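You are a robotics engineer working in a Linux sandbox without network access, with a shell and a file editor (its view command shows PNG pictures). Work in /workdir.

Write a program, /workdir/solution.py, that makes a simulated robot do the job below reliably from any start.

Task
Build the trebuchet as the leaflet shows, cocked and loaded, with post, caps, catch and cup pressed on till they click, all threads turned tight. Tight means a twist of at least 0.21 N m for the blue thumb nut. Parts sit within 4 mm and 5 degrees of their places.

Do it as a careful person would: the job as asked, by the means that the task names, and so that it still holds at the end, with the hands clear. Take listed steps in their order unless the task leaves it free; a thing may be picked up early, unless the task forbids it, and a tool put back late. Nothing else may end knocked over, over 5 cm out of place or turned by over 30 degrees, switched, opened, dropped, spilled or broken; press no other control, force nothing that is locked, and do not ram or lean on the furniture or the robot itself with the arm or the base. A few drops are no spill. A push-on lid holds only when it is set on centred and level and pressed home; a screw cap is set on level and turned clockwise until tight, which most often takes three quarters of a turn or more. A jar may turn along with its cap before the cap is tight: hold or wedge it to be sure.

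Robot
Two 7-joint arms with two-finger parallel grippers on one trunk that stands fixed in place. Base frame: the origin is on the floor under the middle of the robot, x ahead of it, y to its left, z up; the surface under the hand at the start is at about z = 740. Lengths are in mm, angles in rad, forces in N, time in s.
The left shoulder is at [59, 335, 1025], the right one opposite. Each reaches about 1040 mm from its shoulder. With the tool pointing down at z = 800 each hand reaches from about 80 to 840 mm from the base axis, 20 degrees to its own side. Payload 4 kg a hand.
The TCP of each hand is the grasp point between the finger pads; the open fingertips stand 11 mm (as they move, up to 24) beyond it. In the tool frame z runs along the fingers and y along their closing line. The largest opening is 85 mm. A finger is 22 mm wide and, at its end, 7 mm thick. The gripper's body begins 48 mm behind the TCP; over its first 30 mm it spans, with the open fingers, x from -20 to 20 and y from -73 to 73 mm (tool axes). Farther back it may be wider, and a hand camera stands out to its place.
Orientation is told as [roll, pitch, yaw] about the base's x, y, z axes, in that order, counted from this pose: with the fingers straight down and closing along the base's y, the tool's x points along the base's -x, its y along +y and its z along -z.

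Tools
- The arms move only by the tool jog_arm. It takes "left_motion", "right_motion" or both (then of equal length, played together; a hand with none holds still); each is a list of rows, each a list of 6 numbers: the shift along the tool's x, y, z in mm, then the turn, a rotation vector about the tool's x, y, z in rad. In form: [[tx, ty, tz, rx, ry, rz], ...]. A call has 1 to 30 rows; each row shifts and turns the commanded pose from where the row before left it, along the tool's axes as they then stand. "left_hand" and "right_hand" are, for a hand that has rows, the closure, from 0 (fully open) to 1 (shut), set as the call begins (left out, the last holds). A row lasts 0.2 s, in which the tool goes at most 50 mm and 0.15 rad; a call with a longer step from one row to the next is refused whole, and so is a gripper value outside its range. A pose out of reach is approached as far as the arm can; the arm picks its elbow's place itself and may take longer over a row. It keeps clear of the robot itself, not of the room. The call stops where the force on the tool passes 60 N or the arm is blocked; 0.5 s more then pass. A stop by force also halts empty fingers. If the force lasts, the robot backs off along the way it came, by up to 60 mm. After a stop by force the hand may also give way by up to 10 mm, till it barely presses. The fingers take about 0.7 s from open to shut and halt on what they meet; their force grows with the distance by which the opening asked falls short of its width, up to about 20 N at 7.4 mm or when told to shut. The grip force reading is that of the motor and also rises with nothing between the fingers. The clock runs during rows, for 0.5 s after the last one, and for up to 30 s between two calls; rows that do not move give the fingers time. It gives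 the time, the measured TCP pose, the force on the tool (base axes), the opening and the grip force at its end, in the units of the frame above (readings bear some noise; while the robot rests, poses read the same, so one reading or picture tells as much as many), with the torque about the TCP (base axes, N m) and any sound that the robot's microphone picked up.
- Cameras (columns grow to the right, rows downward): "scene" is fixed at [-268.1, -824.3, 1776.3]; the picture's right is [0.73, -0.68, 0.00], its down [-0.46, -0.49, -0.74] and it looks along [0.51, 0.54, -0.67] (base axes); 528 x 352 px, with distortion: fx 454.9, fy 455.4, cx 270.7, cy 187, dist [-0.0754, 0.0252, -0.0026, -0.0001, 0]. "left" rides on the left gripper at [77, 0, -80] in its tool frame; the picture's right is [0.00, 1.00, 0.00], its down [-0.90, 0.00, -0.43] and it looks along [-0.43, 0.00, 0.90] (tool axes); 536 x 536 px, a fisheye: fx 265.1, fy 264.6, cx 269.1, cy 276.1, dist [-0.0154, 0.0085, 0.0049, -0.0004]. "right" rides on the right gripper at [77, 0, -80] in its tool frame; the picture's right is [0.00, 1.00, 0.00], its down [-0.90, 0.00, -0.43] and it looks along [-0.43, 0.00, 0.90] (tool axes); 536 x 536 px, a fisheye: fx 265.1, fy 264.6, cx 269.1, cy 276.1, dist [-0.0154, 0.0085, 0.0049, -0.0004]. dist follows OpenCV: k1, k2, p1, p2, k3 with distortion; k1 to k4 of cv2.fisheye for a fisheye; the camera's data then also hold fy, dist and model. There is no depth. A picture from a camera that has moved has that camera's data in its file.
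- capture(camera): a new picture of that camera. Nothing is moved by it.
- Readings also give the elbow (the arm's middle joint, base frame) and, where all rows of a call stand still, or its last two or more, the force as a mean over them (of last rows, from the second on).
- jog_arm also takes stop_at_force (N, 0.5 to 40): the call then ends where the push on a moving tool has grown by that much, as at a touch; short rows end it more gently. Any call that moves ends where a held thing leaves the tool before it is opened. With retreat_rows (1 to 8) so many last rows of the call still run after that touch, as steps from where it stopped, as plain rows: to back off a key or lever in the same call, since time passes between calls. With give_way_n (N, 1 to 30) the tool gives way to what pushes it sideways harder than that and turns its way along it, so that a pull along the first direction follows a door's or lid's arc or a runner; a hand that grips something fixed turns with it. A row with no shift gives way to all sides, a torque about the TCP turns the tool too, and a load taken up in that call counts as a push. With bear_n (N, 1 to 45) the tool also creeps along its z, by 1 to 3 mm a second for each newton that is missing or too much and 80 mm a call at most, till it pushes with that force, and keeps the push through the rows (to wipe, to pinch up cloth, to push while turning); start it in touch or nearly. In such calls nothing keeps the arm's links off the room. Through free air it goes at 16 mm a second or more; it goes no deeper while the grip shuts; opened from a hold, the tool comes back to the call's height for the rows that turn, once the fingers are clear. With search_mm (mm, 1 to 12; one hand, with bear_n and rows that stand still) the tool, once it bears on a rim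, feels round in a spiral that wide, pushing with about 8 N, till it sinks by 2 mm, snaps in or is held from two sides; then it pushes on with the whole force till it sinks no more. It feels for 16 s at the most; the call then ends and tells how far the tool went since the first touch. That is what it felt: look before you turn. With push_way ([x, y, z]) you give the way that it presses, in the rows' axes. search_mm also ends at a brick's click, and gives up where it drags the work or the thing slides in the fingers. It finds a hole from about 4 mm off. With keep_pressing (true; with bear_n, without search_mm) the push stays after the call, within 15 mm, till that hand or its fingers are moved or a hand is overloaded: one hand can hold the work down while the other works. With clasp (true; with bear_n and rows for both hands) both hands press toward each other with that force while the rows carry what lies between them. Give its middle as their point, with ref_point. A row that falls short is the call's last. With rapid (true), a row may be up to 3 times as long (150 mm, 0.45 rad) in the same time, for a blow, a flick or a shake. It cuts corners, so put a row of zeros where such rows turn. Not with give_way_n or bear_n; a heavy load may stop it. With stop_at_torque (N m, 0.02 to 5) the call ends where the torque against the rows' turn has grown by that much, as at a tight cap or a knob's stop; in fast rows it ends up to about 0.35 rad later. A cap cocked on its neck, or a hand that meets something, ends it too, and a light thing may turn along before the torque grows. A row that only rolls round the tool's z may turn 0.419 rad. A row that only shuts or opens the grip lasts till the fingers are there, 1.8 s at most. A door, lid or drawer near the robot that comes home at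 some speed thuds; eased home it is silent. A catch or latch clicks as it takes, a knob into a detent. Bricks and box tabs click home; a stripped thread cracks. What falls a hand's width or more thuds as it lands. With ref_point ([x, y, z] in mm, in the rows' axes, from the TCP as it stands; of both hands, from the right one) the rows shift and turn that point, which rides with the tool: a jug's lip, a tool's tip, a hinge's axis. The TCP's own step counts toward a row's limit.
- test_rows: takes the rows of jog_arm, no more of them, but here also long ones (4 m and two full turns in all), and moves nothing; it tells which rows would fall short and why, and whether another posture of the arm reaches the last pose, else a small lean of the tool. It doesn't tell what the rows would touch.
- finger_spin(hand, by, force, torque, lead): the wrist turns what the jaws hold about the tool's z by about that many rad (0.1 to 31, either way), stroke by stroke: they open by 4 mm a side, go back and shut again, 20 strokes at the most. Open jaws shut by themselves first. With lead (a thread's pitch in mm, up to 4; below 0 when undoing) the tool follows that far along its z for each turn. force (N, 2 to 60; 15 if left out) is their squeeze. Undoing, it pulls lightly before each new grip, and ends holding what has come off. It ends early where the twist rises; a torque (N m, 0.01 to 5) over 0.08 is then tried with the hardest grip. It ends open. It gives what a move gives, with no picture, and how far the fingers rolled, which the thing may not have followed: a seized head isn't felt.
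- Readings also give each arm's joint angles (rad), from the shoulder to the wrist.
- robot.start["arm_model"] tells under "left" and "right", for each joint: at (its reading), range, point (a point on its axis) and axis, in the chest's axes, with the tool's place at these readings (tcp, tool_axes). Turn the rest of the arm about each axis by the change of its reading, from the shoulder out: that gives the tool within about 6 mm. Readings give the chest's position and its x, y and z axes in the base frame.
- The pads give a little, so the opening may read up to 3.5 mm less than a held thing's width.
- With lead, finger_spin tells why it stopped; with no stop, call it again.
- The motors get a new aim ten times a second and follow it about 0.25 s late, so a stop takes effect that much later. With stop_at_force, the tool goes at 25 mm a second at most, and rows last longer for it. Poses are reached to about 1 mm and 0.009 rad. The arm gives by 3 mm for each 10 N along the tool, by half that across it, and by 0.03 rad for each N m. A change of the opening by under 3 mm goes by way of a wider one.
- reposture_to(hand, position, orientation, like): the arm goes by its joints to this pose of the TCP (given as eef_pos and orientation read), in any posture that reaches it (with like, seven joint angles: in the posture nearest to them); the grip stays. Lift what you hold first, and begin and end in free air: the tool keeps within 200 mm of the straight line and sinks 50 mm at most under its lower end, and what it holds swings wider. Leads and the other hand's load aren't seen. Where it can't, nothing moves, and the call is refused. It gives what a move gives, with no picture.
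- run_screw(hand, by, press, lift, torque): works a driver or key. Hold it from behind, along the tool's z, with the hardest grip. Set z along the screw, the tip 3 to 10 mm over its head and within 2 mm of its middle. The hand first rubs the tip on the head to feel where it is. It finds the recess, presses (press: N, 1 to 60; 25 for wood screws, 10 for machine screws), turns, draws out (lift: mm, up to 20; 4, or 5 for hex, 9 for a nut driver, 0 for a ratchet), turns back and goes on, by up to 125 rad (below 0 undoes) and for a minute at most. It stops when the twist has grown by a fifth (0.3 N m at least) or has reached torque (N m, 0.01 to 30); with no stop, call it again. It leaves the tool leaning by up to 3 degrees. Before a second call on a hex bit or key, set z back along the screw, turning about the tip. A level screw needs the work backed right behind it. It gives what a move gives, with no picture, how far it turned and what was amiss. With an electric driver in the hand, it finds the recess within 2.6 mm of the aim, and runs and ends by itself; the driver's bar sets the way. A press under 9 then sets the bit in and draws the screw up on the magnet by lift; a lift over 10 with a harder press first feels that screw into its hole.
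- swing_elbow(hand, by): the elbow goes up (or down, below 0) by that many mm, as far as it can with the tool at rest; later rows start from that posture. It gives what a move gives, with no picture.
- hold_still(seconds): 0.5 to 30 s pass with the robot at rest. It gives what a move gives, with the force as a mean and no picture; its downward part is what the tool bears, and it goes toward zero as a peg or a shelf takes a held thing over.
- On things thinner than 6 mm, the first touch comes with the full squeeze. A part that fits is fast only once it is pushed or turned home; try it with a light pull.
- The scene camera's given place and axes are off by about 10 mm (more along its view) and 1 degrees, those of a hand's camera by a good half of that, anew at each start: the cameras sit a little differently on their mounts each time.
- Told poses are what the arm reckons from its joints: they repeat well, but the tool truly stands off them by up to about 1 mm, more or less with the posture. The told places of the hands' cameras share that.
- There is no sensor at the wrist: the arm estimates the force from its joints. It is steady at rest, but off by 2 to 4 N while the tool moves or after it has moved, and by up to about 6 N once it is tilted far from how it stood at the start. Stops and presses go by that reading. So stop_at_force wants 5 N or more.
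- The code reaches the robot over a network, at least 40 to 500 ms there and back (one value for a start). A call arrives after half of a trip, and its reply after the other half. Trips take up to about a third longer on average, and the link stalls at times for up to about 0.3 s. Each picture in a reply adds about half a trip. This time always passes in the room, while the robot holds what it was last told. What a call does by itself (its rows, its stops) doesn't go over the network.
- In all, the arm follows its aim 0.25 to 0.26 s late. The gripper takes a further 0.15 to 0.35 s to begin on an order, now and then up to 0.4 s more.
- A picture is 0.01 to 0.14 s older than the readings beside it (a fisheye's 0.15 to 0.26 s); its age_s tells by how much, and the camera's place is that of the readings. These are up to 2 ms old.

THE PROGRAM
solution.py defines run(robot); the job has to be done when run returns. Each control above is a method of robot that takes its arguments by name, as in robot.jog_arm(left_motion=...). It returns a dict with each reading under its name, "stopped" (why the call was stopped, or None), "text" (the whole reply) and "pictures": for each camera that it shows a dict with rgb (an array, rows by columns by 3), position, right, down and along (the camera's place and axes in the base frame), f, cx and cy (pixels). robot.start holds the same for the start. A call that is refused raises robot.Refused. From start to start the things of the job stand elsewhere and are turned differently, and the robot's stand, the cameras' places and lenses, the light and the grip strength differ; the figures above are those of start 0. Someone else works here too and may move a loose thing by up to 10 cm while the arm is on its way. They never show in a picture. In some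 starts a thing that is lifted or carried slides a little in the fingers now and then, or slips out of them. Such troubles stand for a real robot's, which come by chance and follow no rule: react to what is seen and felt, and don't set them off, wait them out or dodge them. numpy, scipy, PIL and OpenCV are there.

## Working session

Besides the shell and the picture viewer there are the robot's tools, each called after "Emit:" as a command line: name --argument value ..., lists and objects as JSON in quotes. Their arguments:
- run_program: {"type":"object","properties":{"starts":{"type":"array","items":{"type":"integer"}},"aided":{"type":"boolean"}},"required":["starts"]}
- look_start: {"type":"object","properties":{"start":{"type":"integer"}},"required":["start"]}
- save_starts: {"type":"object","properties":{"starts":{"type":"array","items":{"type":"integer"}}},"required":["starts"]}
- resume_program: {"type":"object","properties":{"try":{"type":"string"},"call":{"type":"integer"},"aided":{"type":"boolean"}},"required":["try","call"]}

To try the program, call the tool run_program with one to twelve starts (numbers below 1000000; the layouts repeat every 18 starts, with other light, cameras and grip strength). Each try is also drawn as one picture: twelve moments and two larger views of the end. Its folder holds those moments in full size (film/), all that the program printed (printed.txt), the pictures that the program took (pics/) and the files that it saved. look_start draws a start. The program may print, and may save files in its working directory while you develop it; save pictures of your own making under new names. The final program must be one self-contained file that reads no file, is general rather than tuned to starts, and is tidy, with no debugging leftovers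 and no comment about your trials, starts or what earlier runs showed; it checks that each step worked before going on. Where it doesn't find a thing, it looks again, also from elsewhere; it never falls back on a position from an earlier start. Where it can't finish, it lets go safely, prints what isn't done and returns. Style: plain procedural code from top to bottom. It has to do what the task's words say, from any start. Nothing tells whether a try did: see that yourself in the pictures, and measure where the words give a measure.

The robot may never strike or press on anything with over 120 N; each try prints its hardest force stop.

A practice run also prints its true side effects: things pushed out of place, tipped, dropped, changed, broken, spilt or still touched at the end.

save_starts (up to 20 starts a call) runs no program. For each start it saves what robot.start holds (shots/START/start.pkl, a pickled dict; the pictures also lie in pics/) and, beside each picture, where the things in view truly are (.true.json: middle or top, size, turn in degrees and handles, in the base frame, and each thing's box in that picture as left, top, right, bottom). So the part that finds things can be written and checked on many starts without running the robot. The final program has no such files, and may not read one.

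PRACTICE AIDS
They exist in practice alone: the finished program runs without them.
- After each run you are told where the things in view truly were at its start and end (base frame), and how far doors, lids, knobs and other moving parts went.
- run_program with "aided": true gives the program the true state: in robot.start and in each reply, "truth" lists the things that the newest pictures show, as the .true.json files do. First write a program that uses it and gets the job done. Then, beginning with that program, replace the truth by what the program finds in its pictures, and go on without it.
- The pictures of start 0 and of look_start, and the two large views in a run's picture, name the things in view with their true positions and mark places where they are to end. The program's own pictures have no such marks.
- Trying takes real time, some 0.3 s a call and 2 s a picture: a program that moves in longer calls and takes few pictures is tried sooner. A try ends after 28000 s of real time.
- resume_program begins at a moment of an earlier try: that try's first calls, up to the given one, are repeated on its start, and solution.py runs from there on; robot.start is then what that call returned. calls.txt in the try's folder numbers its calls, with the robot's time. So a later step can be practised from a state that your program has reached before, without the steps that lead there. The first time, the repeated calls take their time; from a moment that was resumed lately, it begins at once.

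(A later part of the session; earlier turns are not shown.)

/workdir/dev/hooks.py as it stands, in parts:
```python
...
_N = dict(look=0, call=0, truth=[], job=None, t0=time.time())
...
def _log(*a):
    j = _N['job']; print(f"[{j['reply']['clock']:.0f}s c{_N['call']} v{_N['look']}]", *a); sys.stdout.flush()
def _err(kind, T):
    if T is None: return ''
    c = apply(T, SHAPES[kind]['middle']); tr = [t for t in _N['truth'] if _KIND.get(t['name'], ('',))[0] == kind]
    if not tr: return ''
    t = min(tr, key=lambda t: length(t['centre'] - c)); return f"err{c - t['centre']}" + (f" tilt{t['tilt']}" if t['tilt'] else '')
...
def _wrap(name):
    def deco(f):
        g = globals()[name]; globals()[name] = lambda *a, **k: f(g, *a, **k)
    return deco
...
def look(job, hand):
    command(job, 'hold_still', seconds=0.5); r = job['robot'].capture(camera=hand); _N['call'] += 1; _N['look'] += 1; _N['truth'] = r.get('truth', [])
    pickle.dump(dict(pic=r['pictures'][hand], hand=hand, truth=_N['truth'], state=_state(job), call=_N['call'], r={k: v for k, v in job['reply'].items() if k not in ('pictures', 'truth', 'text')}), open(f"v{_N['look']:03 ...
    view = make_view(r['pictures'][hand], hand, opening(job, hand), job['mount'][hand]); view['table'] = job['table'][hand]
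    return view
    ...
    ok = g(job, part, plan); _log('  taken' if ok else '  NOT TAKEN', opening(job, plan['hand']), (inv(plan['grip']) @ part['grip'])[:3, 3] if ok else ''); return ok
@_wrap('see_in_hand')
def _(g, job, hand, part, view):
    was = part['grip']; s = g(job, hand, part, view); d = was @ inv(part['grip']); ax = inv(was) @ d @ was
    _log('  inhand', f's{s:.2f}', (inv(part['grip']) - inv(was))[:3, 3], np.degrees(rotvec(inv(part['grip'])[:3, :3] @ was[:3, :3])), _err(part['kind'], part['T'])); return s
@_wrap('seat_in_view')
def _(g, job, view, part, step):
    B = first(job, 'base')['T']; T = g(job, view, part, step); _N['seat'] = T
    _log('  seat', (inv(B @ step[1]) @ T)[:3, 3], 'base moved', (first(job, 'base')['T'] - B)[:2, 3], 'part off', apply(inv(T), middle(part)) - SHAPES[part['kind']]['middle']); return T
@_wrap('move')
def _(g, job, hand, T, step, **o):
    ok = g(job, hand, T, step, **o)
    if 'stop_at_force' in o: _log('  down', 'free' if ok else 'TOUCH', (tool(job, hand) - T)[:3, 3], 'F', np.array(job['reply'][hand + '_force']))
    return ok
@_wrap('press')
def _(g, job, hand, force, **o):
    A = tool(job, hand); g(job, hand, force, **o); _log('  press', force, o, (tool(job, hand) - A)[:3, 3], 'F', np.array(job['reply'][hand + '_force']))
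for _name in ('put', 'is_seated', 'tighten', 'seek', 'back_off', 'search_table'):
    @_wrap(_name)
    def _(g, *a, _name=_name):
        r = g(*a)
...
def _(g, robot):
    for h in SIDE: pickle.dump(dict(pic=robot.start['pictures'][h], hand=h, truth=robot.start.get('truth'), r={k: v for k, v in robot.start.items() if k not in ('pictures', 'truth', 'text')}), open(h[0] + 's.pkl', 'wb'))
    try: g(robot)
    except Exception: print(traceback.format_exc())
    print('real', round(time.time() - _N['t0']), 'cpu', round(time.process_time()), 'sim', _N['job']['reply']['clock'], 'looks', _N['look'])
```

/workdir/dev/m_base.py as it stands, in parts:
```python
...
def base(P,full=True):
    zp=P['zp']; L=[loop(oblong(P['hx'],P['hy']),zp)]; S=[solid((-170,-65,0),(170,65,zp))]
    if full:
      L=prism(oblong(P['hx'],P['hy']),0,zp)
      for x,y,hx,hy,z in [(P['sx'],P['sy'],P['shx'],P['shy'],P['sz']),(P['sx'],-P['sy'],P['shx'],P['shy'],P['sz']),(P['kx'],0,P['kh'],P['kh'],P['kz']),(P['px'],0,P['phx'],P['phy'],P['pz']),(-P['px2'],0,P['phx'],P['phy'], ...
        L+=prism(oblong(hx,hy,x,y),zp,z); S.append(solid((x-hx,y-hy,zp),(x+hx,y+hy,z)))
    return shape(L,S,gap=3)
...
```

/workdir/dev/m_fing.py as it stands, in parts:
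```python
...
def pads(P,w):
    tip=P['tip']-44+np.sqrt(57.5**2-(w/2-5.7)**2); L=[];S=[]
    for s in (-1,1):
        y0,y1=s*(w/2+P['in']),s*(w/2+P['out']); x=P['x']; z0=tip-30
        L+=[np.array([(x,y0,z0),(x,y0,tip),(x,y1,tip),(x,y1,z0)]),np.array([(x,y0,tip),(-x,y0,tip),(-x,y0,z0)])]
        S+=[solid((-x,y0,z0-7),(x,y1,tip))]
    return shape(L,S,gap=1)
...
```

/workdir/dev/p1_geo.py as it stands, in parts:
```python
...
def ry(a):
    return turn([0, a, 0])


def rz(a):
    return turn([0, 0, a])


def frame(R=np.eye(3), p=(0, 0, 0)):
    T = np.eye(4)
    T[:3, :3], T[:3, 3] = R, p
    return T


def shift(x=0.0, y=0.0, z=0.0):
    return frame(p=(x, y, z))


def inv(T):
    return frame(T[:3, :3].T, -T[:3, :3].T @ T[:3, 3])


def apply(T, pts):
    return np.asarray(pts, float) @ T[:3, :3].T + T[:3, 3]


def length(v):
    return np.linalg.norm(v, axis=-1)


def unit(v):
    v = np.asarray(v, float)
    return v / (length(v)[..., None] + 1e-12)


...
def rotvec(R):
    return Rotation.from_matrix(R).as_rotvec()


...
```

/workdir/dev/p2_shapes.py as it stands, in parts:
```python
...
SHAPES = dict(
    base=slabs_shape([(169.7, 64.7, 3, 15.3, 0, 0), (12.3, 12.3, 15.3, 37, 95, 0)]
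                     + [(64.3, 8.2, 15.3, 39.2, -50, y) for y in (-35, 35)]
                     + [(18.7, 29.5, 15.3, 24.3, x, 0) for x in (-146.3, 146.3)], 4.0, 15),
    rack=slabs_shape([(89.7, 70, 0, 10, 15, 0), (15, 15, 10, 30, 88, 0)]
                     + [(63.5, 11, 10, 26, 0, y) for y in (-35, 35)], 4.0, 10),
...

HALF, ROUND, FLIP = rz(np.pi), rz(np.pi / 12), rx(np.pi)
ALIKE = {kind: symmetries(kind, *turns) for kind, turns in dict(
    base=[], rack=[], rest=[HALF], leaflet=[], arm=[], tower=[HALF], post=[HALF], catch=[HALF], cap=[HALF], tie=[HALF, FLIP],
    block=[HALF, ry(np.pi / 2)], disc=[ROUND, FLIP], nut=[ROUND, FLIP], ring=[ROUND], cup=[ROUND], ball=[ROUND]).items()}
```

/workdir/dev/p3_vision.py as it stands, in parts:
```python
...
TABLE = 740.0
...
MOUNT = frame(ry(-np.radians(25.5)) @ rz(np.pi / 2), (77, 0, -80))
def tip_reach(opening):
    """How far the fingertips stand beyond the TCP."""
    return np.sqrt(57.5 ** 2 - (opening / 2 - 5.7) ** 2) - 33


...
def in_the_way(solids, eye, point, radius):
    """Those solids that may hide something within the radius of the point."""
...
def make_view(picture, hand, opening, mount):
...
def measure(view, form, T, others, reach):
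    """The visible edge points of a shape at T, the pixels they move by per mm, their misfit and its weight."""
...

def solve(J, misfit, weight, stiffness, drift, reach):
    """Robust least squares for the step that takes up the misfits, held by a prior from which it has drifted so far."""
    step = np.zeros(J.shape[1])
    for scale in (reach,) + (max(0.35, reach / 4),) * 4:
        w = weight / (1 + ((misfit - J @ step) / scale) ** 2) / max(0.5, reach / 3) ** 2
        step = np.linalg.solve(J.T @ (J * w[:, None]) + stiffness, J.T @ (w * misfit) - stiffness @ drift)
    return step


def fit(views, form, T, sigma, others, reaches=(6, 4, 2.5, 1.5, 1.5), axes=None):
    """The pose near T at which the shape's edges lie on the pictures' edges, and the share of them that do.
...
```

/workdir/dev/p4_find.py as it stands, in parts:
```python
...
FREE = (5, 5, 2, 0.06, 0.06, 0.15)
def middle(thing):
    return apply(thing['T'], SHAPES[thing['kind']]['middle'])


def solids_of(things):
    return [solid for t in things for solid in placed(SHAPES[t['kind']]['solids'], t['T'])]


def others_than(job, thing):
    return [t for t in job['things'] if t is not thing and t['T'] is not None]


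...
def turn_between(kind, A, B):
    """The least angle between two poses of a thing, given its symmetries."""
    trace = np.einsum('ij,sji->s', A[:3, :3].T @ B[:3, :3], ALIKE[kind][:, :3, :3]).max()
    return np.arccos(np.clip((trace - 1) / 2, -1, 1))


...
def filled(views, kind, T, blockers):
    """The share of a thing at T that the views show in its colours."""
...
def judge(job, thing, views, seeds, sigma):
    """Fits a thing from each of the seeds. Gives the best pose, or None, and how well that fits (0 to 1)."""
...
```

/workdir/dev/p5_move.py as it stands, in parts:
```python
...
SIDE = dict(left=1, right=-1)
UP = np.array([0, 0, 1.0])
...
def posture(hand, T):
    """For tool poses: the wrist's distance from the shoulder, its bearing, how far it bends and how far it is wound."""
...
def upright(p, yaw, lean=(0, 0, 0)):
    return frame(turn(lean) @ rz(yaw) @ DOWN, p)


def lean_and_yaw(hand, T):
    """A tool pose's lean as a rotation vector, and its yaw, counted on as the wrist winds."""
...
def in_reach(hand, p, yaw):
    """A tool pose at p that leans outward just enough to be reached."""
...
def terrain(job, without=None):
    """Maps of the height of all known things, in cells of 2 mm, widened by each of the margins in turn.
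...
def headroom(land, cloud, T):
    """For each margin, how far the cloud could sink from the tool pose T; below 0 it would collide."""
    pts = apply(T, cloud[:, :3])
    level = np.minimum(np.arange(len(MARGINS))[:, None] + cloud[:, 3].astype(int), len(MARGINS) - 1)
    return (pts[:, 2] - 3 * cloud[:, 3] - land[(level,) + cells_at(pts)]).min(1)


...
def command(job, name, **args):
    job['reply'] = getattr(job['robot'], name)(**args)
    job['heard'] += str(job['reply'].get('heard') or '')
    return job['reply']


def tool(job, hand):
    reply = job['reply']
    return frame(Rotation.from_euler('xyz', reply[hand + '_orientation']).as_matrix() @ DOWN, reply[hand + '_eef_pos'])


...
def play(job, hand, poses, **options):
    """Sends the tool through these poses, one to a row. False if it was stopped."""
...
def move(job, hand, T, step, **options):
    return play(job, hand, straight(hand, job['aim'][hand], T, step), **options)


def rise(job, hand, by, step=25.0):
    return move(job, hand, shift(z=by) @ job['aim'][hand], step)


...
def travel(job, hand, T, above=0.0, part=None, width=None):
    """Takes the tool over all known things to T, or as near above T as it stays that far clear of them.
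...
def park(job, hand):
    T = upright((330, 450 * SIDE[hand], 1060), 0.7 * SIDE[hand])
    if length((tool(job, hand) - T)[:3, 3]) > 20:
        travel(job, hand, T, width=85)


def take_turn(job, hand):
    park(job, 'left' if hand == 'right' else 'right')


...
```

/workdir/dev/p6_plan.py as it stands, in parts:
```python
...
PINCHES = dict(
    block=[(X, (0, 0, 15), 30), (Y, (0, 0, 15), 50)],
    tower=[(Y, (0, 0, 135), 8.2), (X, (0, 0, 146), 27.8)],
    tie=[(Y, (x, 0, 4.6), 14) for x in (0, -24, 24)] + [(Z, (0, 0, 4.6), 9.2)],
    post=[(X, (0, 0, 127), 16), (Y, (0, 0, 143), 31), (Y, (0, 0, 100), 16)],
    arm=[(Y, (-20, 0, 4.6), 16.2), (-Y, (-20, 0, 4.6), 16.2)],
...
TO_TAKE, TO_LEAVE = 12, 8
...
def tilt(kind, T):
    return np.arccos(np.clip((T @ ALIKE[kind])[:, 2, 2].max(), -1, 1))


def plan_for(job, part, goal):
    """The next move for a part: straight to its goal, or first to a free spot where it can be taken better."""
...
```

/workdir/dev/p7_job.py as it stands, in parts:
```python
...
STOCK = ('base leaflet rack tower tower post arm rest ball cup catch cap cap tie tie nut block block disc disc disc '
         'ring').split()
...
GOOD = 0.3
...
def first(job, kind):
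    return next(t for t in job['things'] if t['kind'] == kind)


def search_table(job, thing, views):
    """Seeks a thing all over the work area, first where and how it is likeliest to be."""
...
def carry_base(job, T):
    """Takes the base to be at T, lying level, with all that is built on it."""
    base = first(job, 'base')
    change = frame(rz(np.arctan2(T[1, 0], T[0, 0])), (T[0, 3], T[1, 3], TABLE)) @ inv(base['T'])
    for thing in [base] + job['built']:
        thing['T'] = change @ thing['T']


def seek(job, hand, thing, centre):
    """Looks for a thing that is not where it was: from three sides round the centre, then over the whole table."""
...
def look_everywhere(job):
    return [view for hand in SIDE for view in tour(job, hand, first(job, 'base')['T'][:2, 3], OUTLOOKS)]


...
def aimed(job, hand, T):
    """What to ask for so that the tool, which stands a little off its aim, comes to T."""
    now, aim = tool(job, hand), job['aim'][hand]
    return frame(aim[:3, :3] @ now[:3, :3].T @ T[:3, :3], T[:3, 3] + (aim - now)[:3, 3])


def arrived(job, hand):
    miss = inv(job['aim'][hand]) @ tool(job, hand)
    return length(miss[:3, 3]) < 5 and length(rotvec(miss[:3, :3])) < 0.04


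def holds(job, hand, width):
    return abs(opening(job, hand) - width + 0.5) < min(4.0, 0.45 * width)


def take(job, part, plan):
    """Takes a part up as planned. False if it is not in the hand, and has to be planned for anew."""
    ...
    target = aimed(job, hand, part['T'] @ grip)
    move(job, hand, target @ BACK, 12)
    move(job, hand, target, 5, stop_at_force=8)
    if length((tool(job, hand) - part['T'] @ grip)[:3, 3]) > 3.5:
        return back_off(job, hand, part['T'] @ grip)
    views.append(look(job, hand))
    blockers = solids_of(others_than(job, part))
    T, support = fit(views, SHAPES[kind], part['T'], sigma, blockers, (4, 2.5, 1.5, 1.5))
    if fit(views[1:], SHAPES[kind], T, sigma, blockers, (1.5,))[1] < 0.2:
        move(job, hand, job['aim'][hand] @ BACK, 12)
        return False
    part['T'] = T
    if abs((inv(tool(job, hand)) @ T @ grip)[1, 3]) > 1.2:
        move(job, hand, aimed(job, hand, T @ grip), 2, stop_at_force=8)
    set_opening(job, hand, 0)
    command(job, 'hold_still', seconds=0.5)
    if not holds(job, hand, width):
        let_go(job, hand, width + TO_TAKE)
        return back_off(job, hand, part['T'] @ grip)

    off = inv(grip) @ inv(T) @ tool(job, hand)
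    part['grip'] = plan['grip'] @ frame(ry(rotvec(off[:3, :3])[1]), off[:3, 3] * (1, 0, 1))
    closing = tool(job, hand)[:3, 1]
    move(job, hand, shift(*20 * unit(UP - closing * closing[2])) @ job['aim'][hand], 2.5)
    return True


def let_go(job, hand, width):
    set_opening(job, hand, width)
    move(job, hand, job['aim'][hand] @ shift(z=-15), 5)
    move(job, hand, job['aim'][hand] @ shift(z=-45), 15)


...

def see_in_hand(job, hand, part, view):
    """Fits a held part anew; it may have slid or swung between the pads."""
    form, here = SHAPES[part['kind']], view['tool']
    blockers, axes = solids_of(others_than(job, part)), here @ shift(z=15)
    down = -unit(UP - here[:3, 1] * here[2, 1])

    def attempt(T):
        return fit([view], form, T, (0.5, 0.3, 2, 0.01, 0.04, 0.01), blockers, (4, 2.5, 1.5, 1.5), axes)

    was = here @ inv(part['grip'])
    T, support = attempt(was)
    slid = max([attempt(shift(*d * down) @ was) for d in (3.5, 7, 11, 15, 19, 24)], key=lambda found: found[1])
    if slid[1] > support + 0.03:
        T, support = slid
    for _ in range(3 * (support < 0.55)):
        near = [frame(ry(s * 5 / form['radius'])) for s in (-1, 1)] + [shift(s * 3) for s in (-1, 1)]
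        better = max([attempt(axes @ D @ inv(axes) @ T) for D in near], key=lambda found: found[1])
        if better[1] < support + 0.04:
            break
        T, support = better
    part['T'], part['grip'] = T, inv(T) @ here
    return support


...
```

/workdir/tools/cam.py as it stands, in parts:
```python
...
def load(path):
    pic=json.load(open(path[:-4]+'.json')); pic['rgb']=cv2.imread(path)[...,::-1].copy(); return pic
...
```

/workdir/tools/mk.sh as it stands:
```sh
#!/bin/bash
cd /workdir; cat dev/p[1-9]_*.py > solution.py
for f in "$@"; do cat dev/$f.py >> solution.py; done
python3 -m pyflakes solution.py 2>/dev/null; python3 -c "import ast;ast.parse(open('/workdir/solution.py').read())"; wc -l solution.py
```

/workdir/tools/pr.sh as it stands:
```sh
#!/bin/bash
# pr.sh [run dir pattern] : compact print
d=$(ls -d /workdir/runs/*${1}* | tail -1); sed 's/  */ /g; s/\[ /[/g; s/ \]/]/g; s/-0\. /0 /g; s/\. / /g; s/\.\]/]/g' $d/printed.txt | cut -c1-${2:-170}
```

```bash
cd /workdir && python3 - <<'E'
s = open('dev/p7_job.py').read()
a = s.index('def see_in_hand'); 
new = '''def see_in_hand(job, part, view):
    """The grip on a held part as it is now; the part may have slid down or swung between the pads."""
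    form, here = SHAPES[part['kind']], view['tool']
    down, axes, T = -unit(UP - here[:3, 1] * here[2, 1]), here @ shift(z=15), here @ inv(part['grip'])
    blockers = solids_of(others_than(job, part))

    def attempt(T):
        return fit([view], form, T, (0.3, 0.3, 0.5, 0.01, 0.006, 0.01), blockers, (3, 1.5, 1.5), axes)

    slides = np.arange(-2, 25, 0.5)
    scores = [sharpness(view, form, shift(*d * down) @ T, blockers, down) - 0.005 * d for d in slides]
    T, support = attempt(shift(*slides[np.argmax(scores)] * down) @ T)
    for _ in range(8):
        near = [frame(ry(s * a / form['radius'])) for s in (-1, 1) for a in (2, 5)]
        near += [shift(s * 2) for s in (-1, 1)] + [shift(z=s * 2) for s in (-1, 1)]
        better = max([attempt(axes @ D @ inv(axes) @ T) for D in near], key=lambda found: found[1])
        if better[1] < support + (0.03 if support < 0.55 else 0.12):
            break
        T, support = better
    part['T'] = T
    return inv(T) @ here


# ---------------------------------------------------------------- putting a part in its place
# The leaflet's steps: the part, its place on the base, and the number of the step whose part it sits on.
STEPS = [
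    ('block', shift(146.3, 0, 15.2), None), ('block', shift(-146.3, 0, 15.2), None),
    ('tower', shift(-50, 35, 15.2), None), ('tower', shift(-50, -35, 15.2), None),
    ('tie', frame(rz(np.pi / 2), (-101.2, 0, 45)), None), ('tie', frame(rz(np.pi / 2), (1.2, 0, 45)), None),
    ('post', shift(95, 0, 15.2), None),
    ('arm', shift(15, 0, 160.3), None),
    ('catch', shift(95, 0, 160), 6), ('cap', shift(-50, 35, 165), 2), ('cap', shift(-50, -35, 165), 3),
    ('disc', shift(-115, 0, 172.7), 7), ('disc', shift(-115, 0, 181.7), 7), ('disc', shift(-115, 0, 190.7), 7),
    ('nut', shift(-115, 0, 207.2), 7),
    ('cup', shift(150.3, 0, 169.3), 7),
    ('ball', shift(150.3, 0, 188), 15)]
CLICKS = ('post', 'catch', 'cap', 'cup')
NUT_HOME = ('nut', shift(-115, 0, 199.8), 7)


def seat_in_view(job, view, step):
    """Where a step's part belongs, going by the base and by what it sits on as this view shows them."""
    base, (_, place, on) = first(job, 'base'), step
    T, support = fit([view], SHAPES['base'], base['T'], (3, 3, 0.3, 5e-4, 5e-4, 0.02), solids_of(others_than(job, base)))
    if support < 0.3:
        return base['T'] @ place
    carry_base(job, T)
    seat = T @ place
    if on is not None:
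        under, start = job['built'][on], T @ STEPS[on][1]
        form = SHAPES[under['kind']]
        near = length(apply(start, form['pts']) - seat[:3, 3]) < 50
        form = dict(form, pts=form['pts'][near], tan=form['tan'][near],
                    rods=[rod for rod in form['rods'] if length(apply(start, rod[0]) - seat[:3, 3]) < 50])
        U, support = fit([view], form, start, (1.5, 1.5, 0.02, 1e-4, 1e-4, 1e-4), solids_of(others_than(job, under)),
                         (4, 2.5, 1.5, 1.5))
        if support > 0.3:
            seat = shift(*(U - start)[:3, 3]) @ seat
    return seat


def press(job, hand, force, **options):
    job['aim'][hand] = tool(job, hand)
    play(job, hand, [job['aim'][hand]] * 4, bear_n=force, push_way=(-job['aim'][hand][2, :3]).tolist(), **options)


def line_up(job, part, plan, step, height):
    """Brings the held part to that height right over its goal. Gives the tool's pose with the part at the goal."""
    hand, goal = plan['hand'], plan['goal']
    alike = step and inv(first(job, 'base')['T'] @ step[1]) @ goal
    for _ in range(3):
        view = look(job, hand)
        if not holds(job, hand, plan['width']):
            return None
        grip = see_in_hand(job, part, view)
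        if step:
            goal = plan['goal'] = seat_in_view(job, view, step) @ alike
        target = aimed(job, hand, goal @ grip)
        way = (shift(z=height) @ target - job['aim'][hand])[:3, 3]
        move(job, hand, shift(z=height + max(0, -way[2] - 25)) @ target, 8)
        if length(way[:2]) < 5 and way[2] > -40:
            break
    return goal @ grip


def put(job, part, plan, step=None):
    """Carries the held part to its goal and lowers it till it is down. False if it doesn't get there."""
    hand, width, skin = plan['hand'], plan['width'], SHAPES[part['kind']]['skin']
    clicks = step and part['kind'] in CLICKS
    entry = max(0, -headroom(terrain(job, part), np.c_[skin, np.zeros(len(skin))], plan['goal'])[1])
    if not (travel(job, hand, shift(z=entry + 24) @ plan['goal'] @ part['grip'], part=part) and arrived(job, hand)):
        return False
    job['heard'] = ''
    for tries in range(4):
        seated = line_up(job, part, plan, step, entry + 12)
        if seated is None:
            return False
        slid = max(0, (seated - plan['goal'] @ part['grip'])[2, 3])
        move(job, hand, shift(z=-slid - 2) @ aimed(job, hand, seated), 2.5, stop_at_force=6)
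        for force, options in ((8, {}), (8, dict(search_mm=3)))[:1 + (tries > 0)] + ((13, {}), (17, {})) * bool(clicks):
            high = (tool(job, hand) - seated)[2, 3]
            inside = high < 2.5 or high + slid < entry - 3
            if not holds(job, hand, width):
                return False
            if ('snap' in job['heard'] if clicks else high < 1.5) or (inside if options else force > 13 and not inside):
                continue
            press(job, hand, force, **options)
        high = (tool(job, hand) - seated)[2, 3]
        if 'snap' in job['heard'] or high < 2.5 or high + slid < (entry - 3) / (1 if tries else 3):
            part['T'] = shift(z=max(high, 0)) @ plan['goal']
            let_go(job, hand, width + TO_LEAVE)
            return True
        rise(job, hand, max(entry + 16 - high, 6), 4)
    return False


def push_home(job, hand, part):
    """Presses a part down with the shut fingertips till it clicks."""
    top = apply(part['T'], (0, 0, np.ptp(SHAPES[part['kind']]['skin'][:, 2])))
    travel(job, hand, in_reach(hand, top + 6 * UP, lean_and_yaw(hand, job['aim'][hand])[1]) @ shift(z=-tip_reach(0)), width=0)
    for force in (10, 20, 30):
        if 'snap' not in job['heard']:
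            press(job, hand, force)
    rise(job, hand, 60, 12)


def is_seated(job, hand, part, step):
    """Looks whether a part that has been let go sits in its place; in doubt, also from another side."""
    kind, views = part['kind'], [look(job, hand)]
    seat = seat_in_view(job, views[0], step)
    seat = max(seat @ ALIKE[kind], key=lambda T: np.trace(T[:3, :3].T @ part['T'][:3, :3]))
    seeds, sigma = [seat, part['T']], (1.5, 1.5, 1.5, 0.02, 0.02, 0.03)
    while True:
        T, quality = judge(job, part, views, seeds, sigma)
        off = apply(T if quality else seat, SHAPES[kind]['middle']) - apply(seat, SHAPES[kind]['middle'])
        askew = 0 if kind == 'ball' or not quality else tilt(kind, T) if kind in ROUND_ONES else turn_between(kind, T, seat)
        if quality > 0.25 and length(off) < 2.4 + 0.6 * len(views) and askew < 0.07:
            part['T'] = first(job, 'base')['T'] @ step[1]
            return True
        if len(views) > 1:
            part['T'] = T if quality > GOOD + 0.15 else None
            return False
        winding, yaw = posture(hand, job['aim'][hand])[3], lean_and_yaw(hand, job['aim'][hand])[1]
        yaw += SIDE[hand] * np.sign(2.7 - winding) * 1.4
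        travel(job, hand, in_reach(hand, middle(part) + 60 * UP, yaw), above=20, width=85)
        views.append(look(job, hand))
        seeds, sigma = seeds + [shift(z=z) @ seat for z in (5, 10, 17)], FREE


def tighten(job, nut):
    """Turns the nut down the stud till it is tight."""
    width = PINCHES['nut'][0][2]
    height = shift(z=tip_reach(width) + 2.5)
    hand = min(SIDE, key=lambda h: posture(h, upright((height @ nut['T'])[:3, 3], 0))[0])
    take_turn(job, hand)
    for _ in range(3):
        target = height @ upright(nut['T'][:3, 3], posture(hand, upright(nut['T'][:3, 3], 0))[1] + SIDE[hand] * 2.7)
        travel(job, hand, target @ shift(z=-35), above=8, width=width + TO_TAKE)
        target[:2, 3] = seat_in_view(job, look(job, hand), NUT_HOME)[:2, 3]
        move(job, hand, aimed(job, hand, target), 5, stop_at_force=8)
        turned, rises = 0.0, 0
        while rises < 2 and turned < 60:
            reply = command(job, 'finger_spin', hand=hand, by=3.0 if rises else 20.0, force=60 if rises else 20, lead=1.25,
                            torque=0.29 if rises else 0.25)
            turned += reply['fingers rolled'] + 0.3
            rises = rises + 1 if 'rose' in str(reply['stopped']) else 0
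        job['aim'][hand] = tool(job, hand)
        nut['T'] = shift(z=(job['aim'][hand] - target)[2, 3]) @ nut['T']
        let_go(job, hand, width + TO_TAKE)
        if is_seated(job, hand, nut, NUT_HOME) and rises == 2:
            return True
        if nut['T'] is None:
            break
    return False


def build(job, step):
    """Does one step of the leaflet. False if it can't be done."""
    kind, place, _ = step
    for _ in range(12):
        loose = [t for t in job['things'] if t['kind'] == kind and not any(t is b for b in job['built'])]
        if all(t['T'] is None for t in loose):
            search_table(job, loose[0], look_everywhere(job))
            if loose[0]['T'] is None:
                return False
        plans = [(plan_for(job, t, first(job, 'base')['T'] @ place), t) for t in loose if t['T'] is not None]
        plan, part = min(plans, key=lambda p: p[0]['cost'])
        hand = plan['hand']
        if hand is None:
            return False
        if not take(job, part, plan):
            continue
        start = part['T']
        down = put(job, part, plan, step if plan['final'] else None)
        if not down and holds(job, hand, plan['width']):
            job['failed'][hand].append(plan['goal'] @ plan['grip'])
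            if put(job, part, dict(plan, goal=start)):
                continue
            if holds(job, hand, plan['width']):
                set_down(job, hand, plan['width'])
        if down and not plan['final']:
            part['detours'] += 1
            continue
        centre = tool(job, hand)[:3, 3]
        if plan['final'] and length((centre - plan['goal'][:3, 3])[:2]) < 60:
            part['T'] = part['T'] if down else plan['goal']
            seated = is_seated(job, hand, part, step)
            if kind in CLICKS and 'snap' not in job['heard'] and part['T'] is not None and down:
                push_home(job, hand, part)
                seated = is_seated(job, hand, part, step)
            if seated and (down or kind not in CLICKS):
                job['built'].append(part)
                return kind != 'nut' or tighten(job, part)
            if part['T'] is not None:
                continue
        seek(job, hand, part, centre)
    return False


def set_down(job, hand, width):
    """Lowers what the hand holds till it touches something, and lets it go there."""
    move(job, hand, shift(z=TABLE - job['aim'][hand][2, 3]) @ job['aim'][hand], 5, stop_at_force=6)
    let_go(job, hand, width + TO_LEAVE)


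def run(robot):
    job = dict(robot=robot, reply=robot.start, heard='', built=[], table={}, mount=dict(left=MOUNT, right=MOUNT),
               failed=dict(left=[], right=[]), things=[dict(kind=kind, T=None, detours=0) for kind in STOCK])
    job['aim'] = {hand: tool(job, hand) for hand in SIDE}
    done = 0
    if survey(job):
        while done < len(STEPS) and build(job, STEPS[done]):
            done += 1
    for hand in SIDE:
        park(job, hand)
    print('Not done: ' + ', '.join(step[0] for step in STEPS[done:]) if done < len(STEPS) else 'The trebuchet is built.')
'''
s = s[:a] + new
s = s.replace('''    move(job, hand, shift(*20 * unit(UP - closing * closing[2])) @ job['aim'][hand], 2.5)
    return True
''', '''    move(job, hand, shift(*20 * unit(UP - closing * closing[2])) @ job['aim'][hand], 2.5)
    return holds(job, hand, width)
''')
s = s.replace('''    if fit(views[1:], SHAPES[kind], T, sigma, blockers, (1.5,))[1] < 0.2:''', '''    if fit(views[1:], SHAPES[kind], T, sigma, blockers, (1.5,))[1] * filled(views[1:], kind, T, blockers) < 0.2:''')
open('dev/p7_job.py', 'w').write(s)
s = open('dev/p3_vision.py').read()
s = s.replace('''def solve(J''', '''def sharpness(view, form, T, others, way):
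    """How well those edges of a shape at T lie on the picture's that would show a shift along the way."""
    others = in_the_way(others + view['fingers'], view['cam'][:3, 3], apply(T, form['middle']), form['radius'])
    _, slope, misfit, weight = measure(view, form, T, others, 2.5)
    telling = (slope @ way) ** 2
    return (telling * weight * np.exp(-(misfit / 1.5) ** 2)).sum() / (telling.sum() + 1e-9)


def solve(J''')
open('dev/p3_vision.py', 'w').write(s)
s = open('dev/p2_shapes.py').read()
s = s.replace("HALF, ROUND, FLIP =", "ROUND_ONES = ('disc', 'nut', 'cup')\nHALF, ROUND, FLIP =")
open('dev/p2_shapes.py', 'w').write(s)

h = open('dev/hooks.py').read()
a, b = h.index("@_wrap('see_in_hand')"), h.index("@_wrap('press')")
h = h[:a] + '''@_wrap('see_in_hand')
def _(g, job, part, view):
    was = part['grip']; n = g(job, part, view); s = fit([view], SHAPES[part['kind']], part['T'], (.01, .01, .01, 1e-4, 1e-4, 1e-4), solids_of(others_than(job, part)), (1.5,))[1]
    _log('  inhand', f's{s:.2f}', apply(inv(n), was[:3, 3]), np.degrees(rotvec(inv(n)[:3, :3] @ was[:3, :3])), _err(part['kind'], part['T'])); return n
@_wrap('seat_in_view')
def _(g, job, view, step):
    B = first(job, 'base')['T']; T = g(job, view, step)
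    d = (inv(B @ step[1]) @ T)[:3, 3]
    if length(d) > 1.5 or first(job, 'base')['T'] is B: _log('  seat', d, 'base moved', (first(job, 'base')['T'] - B)[:2, 3], 'NOFIT' * (first(job, 'base')['T'] is B))
    return T
@_wrap('aimed')
def _(g, job, hand, T):
    _N['want'] = T; return g(job, hand, T)
@_wrap('move')
def _(g, job, hand, T, step, **o):
    ok = g(job, hand, T, step, **o); W = _N.get('want', T)
    if 'stop_at_force' in o: _log('  down', 'free' if ok else 'TOUCH', (tool(job, hand) - W)[:3, 3], f'r{np.degrees(length(rotvec(tool(job, hand)[:3, :3] @ W[:3, :3].T))):.1f} F', np.array(job['reply'][hand + '_force']))
    return ok
''' + h[b:]
h = h.replace("for _name in ('put', 'is_seated', 'tighten', 'seek', 'back_off', 'search_table'):", "for _name in ('put', 'is_seated', 'tighten', 'seek', 'back_off', 'search_table', 'push_home', 'set_down'):")
h = h.replace('''    view = make_view(r['pictures'][hand]''', '''    for t in _N['truth']:
        seen = _N.setdefault('seen', {}).setdefault(t['name'], []); c = np.array(t['centre'])
        if not any(length(c - s) < 4 for s in seen):
            if _N['look'] > 10 and c[2] < 900 and length(c - tool(job, hand)[:3, 3]) > 110 and not any(length(c - middle(b)) < 20 for b in job['built']): _log('TRUTH', t['name'], c, t['yaw'], t['tilt'])
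            seen.append(c)
    view = make_view(r['pictures'][hand]''')
open('dev/hooks.py', 'w').write(h)
E
cat > tools/mkres.py <<'E'
# mkres.py RUN VIEW : writes dev/resume.py that restores the state dumped with that view
import sys, glob, pickle, base64, zlib
D = sorted(glob.glob(f'/workdir/runs/{sys.argv[1]}*'))[0]; d = pickle.load(open(f'{D}/v{int(sys.argv[2]):03d}.pkl', 'rb'))
open('/workdir/dev/resume.py', 'w').write(f'''
import base64, zlib
_ST = pickle.loads(zlib.decompress(base64.b64decode({base64.b64encode(zlib.compress(pickle.dumps(d['state']))).decode()!r})))
def survey(job):
    _N['job'] = job; _N['look'] = 200
    for k in ('things', 'mount', 'table', 'hull', 'failed'): job[k] = _ST[k]
    job['built'] = [job['things'][i] for i in _ST['built']]
    return True
@_wrap('build')
def _(g, job, step):
    return True if [i for i, s in enumerate(STEPS) if s is step][0] < len(job['built']) else g(job, step)
''')
print(d['call'], len(d['state']['built']))
E
sed -i "s/    for h in SIDE: pickle.dump(dict(pic=robot.start/    for h in robot.start.get('pictures', {}).keys() \& SIDE.keys(): pickle.dump(dict(pic=robot.start/" dev/hooks.py
python3 tools/mkres.py 026 79; tools/mk.sh hooks resume; sed -n 370,380p runs/026_start19/calls.txt | cut -c1-150
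```

```text
379 14
1578 solution.py
370 699.9 s jog_arm
371 703.7 s jog_arm
372 705.2 s jog_arm
373 706.5 s jog_arm
374 707.8 s jog_arm
375 708.9 s hold_still
376 709.1 s capture
377 714.3 s jog_arm
378 715.4 s hold_still
379 715.5 s capture
380 716.5 s jog_arm
```

Emit:
resume_program --try "026_start19" --call 375 --aided true

```text
start 19: the program ran to its end; ended at 1041 s after 78 calls; force stops 0; side effects: none; picture: runs/027_start19/film.png
truly, at the start (base frame, mm): trebuchet base middle [557.0, -50.0, 759.0], turned -90.0 degrees; ballast block middle [446.0, -51.0, 755.0], turned 100.0 degrees; ballast block middle [426.0, -387.0, 755.0], turned -11.0 degrees; tower frame middle [574.0, 298.0, 830.0], turned -90.0 degrees; tower frame middle [644.0, 298.0, 830.0], turned -90.0 degrees; cross tie middle [484.0, 227.0, 744.0], turned -143.0 degrees; cross tie middle [438.0, 100.0, 744.0], turned -84.0 degrees; throwing arm middle [699.0, -9.0, 779.0], turned -88.0 degrees; counterweight disc middle [722.0, -350.0, 744.0], turned -97.0 degrees; counterweight disc middle [420.0, -171.0, 744.0], turned -1.0 degrees; counterweight disc middle [448.0, -271.0, 744.0], turned 116.0 degrees; contest ball middle [589.0, -413.0, 766.0], turned -51.0 degrees; bearing cap middle [476.0, 344.0, 747.0], turned -167.0 degrees; bearing cap middle [736.0, 169.0, 747.0], turned 29.0 degrees; catch post middle [441.0, 8.0, 817.0], turned 76.0 degrees; arm catch middle [533.0, 423.0, 754.0], turned -172.0 degrees
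truly, at the end (base frame, mm): trebuchet base middle [557.0, -50.0, 759.0], turned -90.0 degrees; ballast block middle [557.0, 97.0, 770.0], turned -90.0 degrees; ballast block middle [557.0, -196.0, 770.0], turned 90.0 degrees; tower frame middle [522.0, 0.0, 835.0], turned 90.0 degrees; tower frame middle [592.0, 1.0, 835.0], turned 90.0 degrees; cross tie middle [557.0, 51.0, 789.0], turned -180.0 degrees; cross tie middle [557.0, -51.0, 789.0], turned 0.0 degrees; throwing arm middle [557.0, -65.0, 928.0], turned -89.0 degrees; counterweight disc middle [555.0, 64.0, 926.0], turned -112.0 degrees; counterweight disc middle [555.0, 65.0, 917.0], turned -120.0 degrees; counterweight disc middle [554.0, 65.0, 935.0], turned 57.0 degrees; contest ball middle [559.0, -200.0, 954.0], turned 128.0 degrees; bearing cap middle [592.0, 1.0, 913.0], turned -90.0 degrees; bearing cap middle [522.0, 0.0, 913.0], turned 90.0 degrees; catch post middle [557.0, -145.0, 832.0], turned -90.0 degrees; arm catch middle [557.0, -145.0, 914.0], turned -90.0 degrees
5, 'torque': 0.25} fingers rolled: 12.566 | strokes: 5
[941s c28 v205]    > finger_spin {'hand': 'left', 'by': 20.0, 'force': 20, 'lead': 1.25, 'torque': 0.25} fingers rolled: 9.669 | strokes: 6 | stopped: the twist at the wrist rose to the torque asked for
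[955s c29 v205]    > finger_spin {'hand': 'left', 'by': 3.0, 'force': 60, 'lead': 1.25, 'torque': 0.29} fingers rolled: 0.035 | strokes: 2 | stopped: the twist at the wrist rose to the torque asked for
[960s c34 v206]   seat [ 0.5 -1.8 -0.3] base moved [0.  0.1] 
[960s c34 v206]   judge nut 1 2 q0.67 [554.1  64.3 940. ] y-90 t2.2 
[960s c34 v206] IS_SEATED True
[960s c34 v206] TIGHTEN True
solution.py:719: RuntimeWarning: invalid value encountered in arccos
  return far, np.arctan2(arm[..., 1], arm[..., 0]), np.arccos((forearm * z).sum(-1)), (winding + 0.4) % (2 * np.pi) - 0.4
[960s c34 v206] TAKE cup right cost0.0 w48.6 tips[0. 0. 6.] [ 724.1 -224.2  767.4] y-30 t0.0 
[972s c38 v207]   judge cup 1 1 q0.92 [ 724.3 -224.   740. ] y150 t0.0 
[976s c40 v207]   down free [-0.3 -0.5 -0.2] r0.2 F [2.5 1.1 1.7]
[983s c45 v208]   taken 48.4 [-0.1  0.   0.2]
[990s c48 v209]   inhand s0.78 [ 0.   0.  -0.8] [-0.5 -0.4  0. ] 
[990s c48 v209]   seat [ 0.9  1.8 -0.3] base moved [ 0.2 -0.6] 
[994s c50 v209]    > jog_arm {'stop_at_force': 6} heard: snap | stopped in row 10 (right hand): the force on the tool changed by as much as was asked; the commanded pose now lies on the row's line, as far along as the tool got
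[994s c50 v209]   down TOUCH [0.9 0.6 1.1] r0.4 F [ 1.1 -0.1  1.9]
[999s c55 v210]   seat [ 0.2  1.5 -0.4] base moved [-0.2 -0.2] 
[999s c55 v210]   judge cup 1 2 q0.92 [ 558.7 -201.3  909.5] y-90 t1.0 
[999s c55 v210] IS_SEATED True
[999s c55 v210] TAKE ball right cost0.2 w51.5 tips[ 0.  0. 15.] [ 589.1 -415.1  775.7] y-90 t0.0 
[1009s c59 v211]   judge ball 1 1 q0.78 [ 589.  -414.2  739.8] y91 t0.0 err[ 0.  -1.2 -0.2]
[1013s c61 v211]   down free [ 0.2 -0.  -0.6] r0.4 F [ 1.9 -0.7  1. ]
[1020s c66 v212]   taken 51.7 [-0.1  0.   0. ]
[1029s c70 v213]   inhand s0.77 [ 0.5  0.2 -1.5] [ 0.1 -0.1  0. ] err[-0.5 -0.4  0.7] tilt1
[1029s c70 v213]   seat [ 0.1  2.2 -0.4] base moved [ 0.  -0.4] 
[1033s c72 v213]   down TOUCH [0.5 0.9 0.9] r1.6 F [ 2.2 -0.2  2. ]
[1038s c77 v214]   seat [-0.3  2.4 -0.4] base moved [ 0.  -0.1] 
[1038s c77 v214]   judge ball 1 2 q0.89 [ 558.8 -200.3  928.9] y-90 t1.5 err[-0.2 -0.3  0.9] tilt1
[1038s c77 v214] IS_SEATED True
The trebuchet is built.
real 1617 cpu 8 sim 1041.3 looks 214
```

View /workdir/runs/027_start19/film.png

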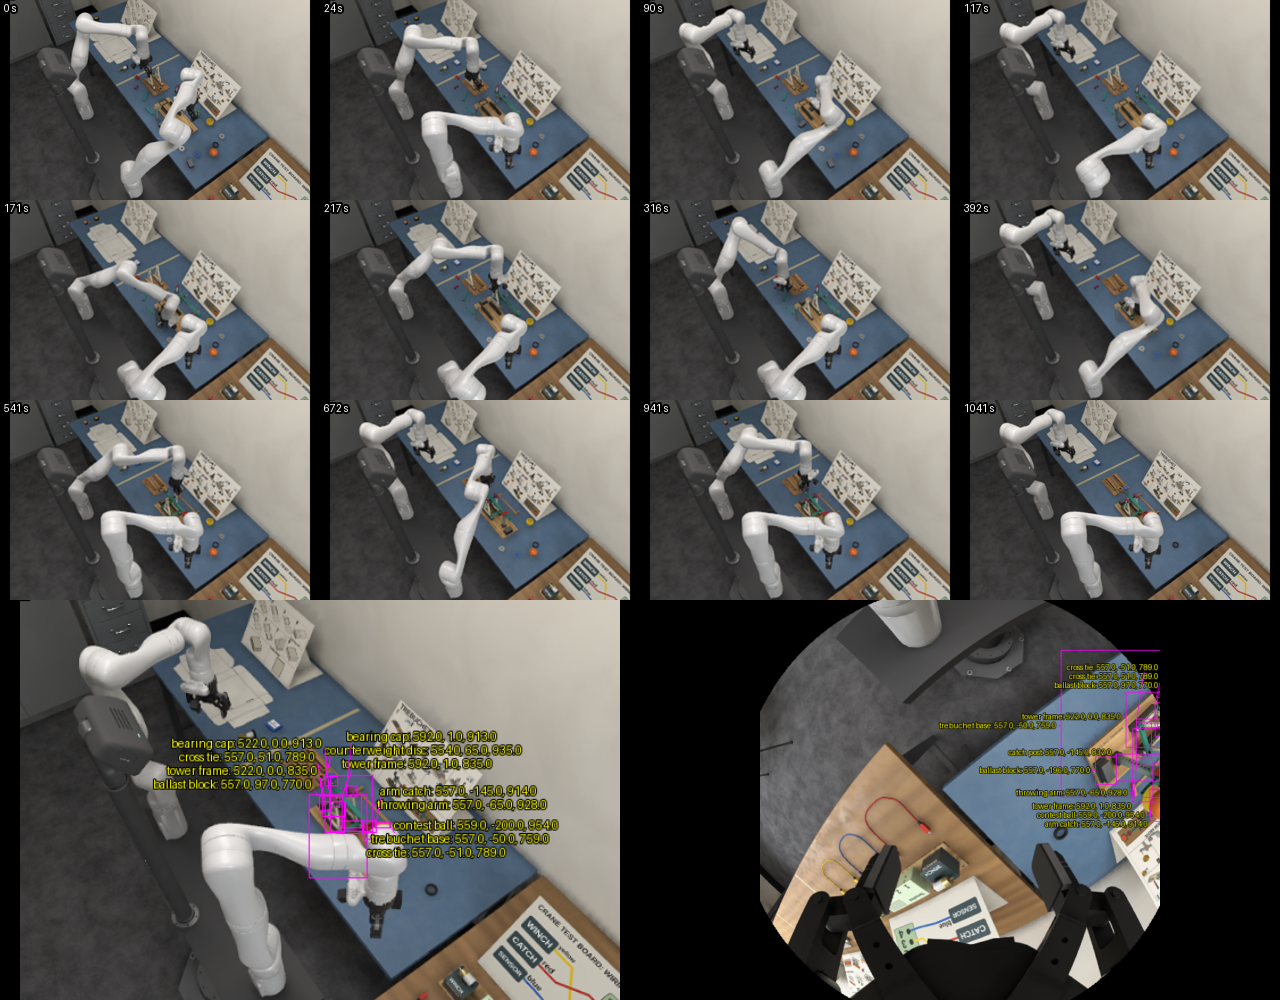

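```bash
cd /workdir && tools/pr.sh 027 200 | head -20; ls runs/027_start19 | head -40
```

```text
[709s c0 v200] TAKE nut right cost1.4 w29.5 tips[0 0 1.5] [500 -364.9 765.3] y105 t0.0 
[715s c3 v201] TRUTH trebuchet base [557 -50 759] -90.0 0
[715s c3 v201] TRUTH contest ball [589 -413 766] -51.0 0
[715s c3 v201] judge nut 1 1 q0.71 [500 -364.2 740] y-75 t0.0 
[720s c5 v201] down free [-0.6 -0.2 -0.4] r0.3 F [1.7 -0.5 1.2]
[726s c10 v202] taken 29.3 [-0.1 0 -0.1]
[733s c13 v203] inhand s0.76 [0.2 0.2 -0.3] [0.2 -0.4 -0] 
[737s c15 v203] down free [-0.3 0.5 -0.3] r0.2 F [2.9 -1.7 3.9]
[742s c20 v204] judge nut 1 2 q0.65 [556.4 65.5 949] y-90 t0.8 
[742s c20 v204] IS_SEATED True
[753s c24 v205] seat [-1 -1.3 -0.1] base moved [0.1 1] 
[755s c25 v205] down free [0 0.1 -0.4] r0.2 F [-1.4 -0.3 -0.2]
[818s c26 v205] > finger_spin {'hand': 'left', 'by': 20.0, 'force': 20, 'lead': 1.25, 'torque': 0.25} fingers rolled: 15.359 | strokes: 6
[877s c27 v205] > finger_spin {'hand': 'left', 'by': 20.0, 'force': 20, 'lead': 1.25, 'torque': 0.25} fingers rolled: 12.566 | strokes: 5
[941s c28 v205] > finger_spin {'hand': 'left', 'by': 20.0, 'force': 20, 'lead': 1.25, 'torque': 0.25} fingers rolled: 9.669 | strokes: 6 | stopped: the twist at the wrist rose to the torque asked for
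[955s c29 v205] > finger_spin {'hand': 'left', 'by': 3.0, 'force': 60, 'lead': 1.25, 'torque': 0.29} fingers rolled: 0.035 | strokes: 2 | stopped: the twist at the wrist rose to the torque asked for
[960s c34 v206] seat [0.5 -1.8 -0.3] base moved [0 0.1] 
[960s c34 v206] judge nut 1 2 q0.67 [554.1 64.3 940] y-90 t2.2 
[960s c34 v206] IS_SEATED True
[960s c34 v206] TIGHTEN True
calls.txt
film
film.png
pics
printed.txt
solution.py
v201.pkl
v202.pkl
v203.pkl
v204.pkl
v205.pkl
v206.pkl
v207.pkl
v208.pkl
v209.pkl
v210.pkl
v211.pkl
v212.pkl
v213.pkl
v214.pkl
```

```bash
cd /workdir && python3 - <<'E'
s = open('dev/p7_job.py').read()
s = s.replace('''        target[:2, 3] = seat_in_view(job, look(job, hand), NUT_HOME)[:2, 3]
''', '''        target[:2, 3] = seat_in_view(job, look(job, hand), NUT_HOME[:2] + (None,))[:2, 3]
''')
open('dev/p7_job.py', 'w').write(s)
s = open('dev/p5_move.py').read()
s = s.replace('''    return far, np.arctan2(arm[..., 1], arm[..., 0]), np.arccos((forearm * z).sum(-1)), (winding + 0.4) % (2 * np.pi) - 0.4
''', '''    bend = np.arccos(np.clip((forearm * z).sum(-1), -1, 1))
    return far, np.arctan2(arm[..., 1], arm[..., 0]), bend, (winding + 0.4) % (2 * np.pi) - 0.4
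''')
open('dev/p5_move.py', 'w').write(s)
E
tools/mk.sh hooks
```

```text
1568 solution.py
```

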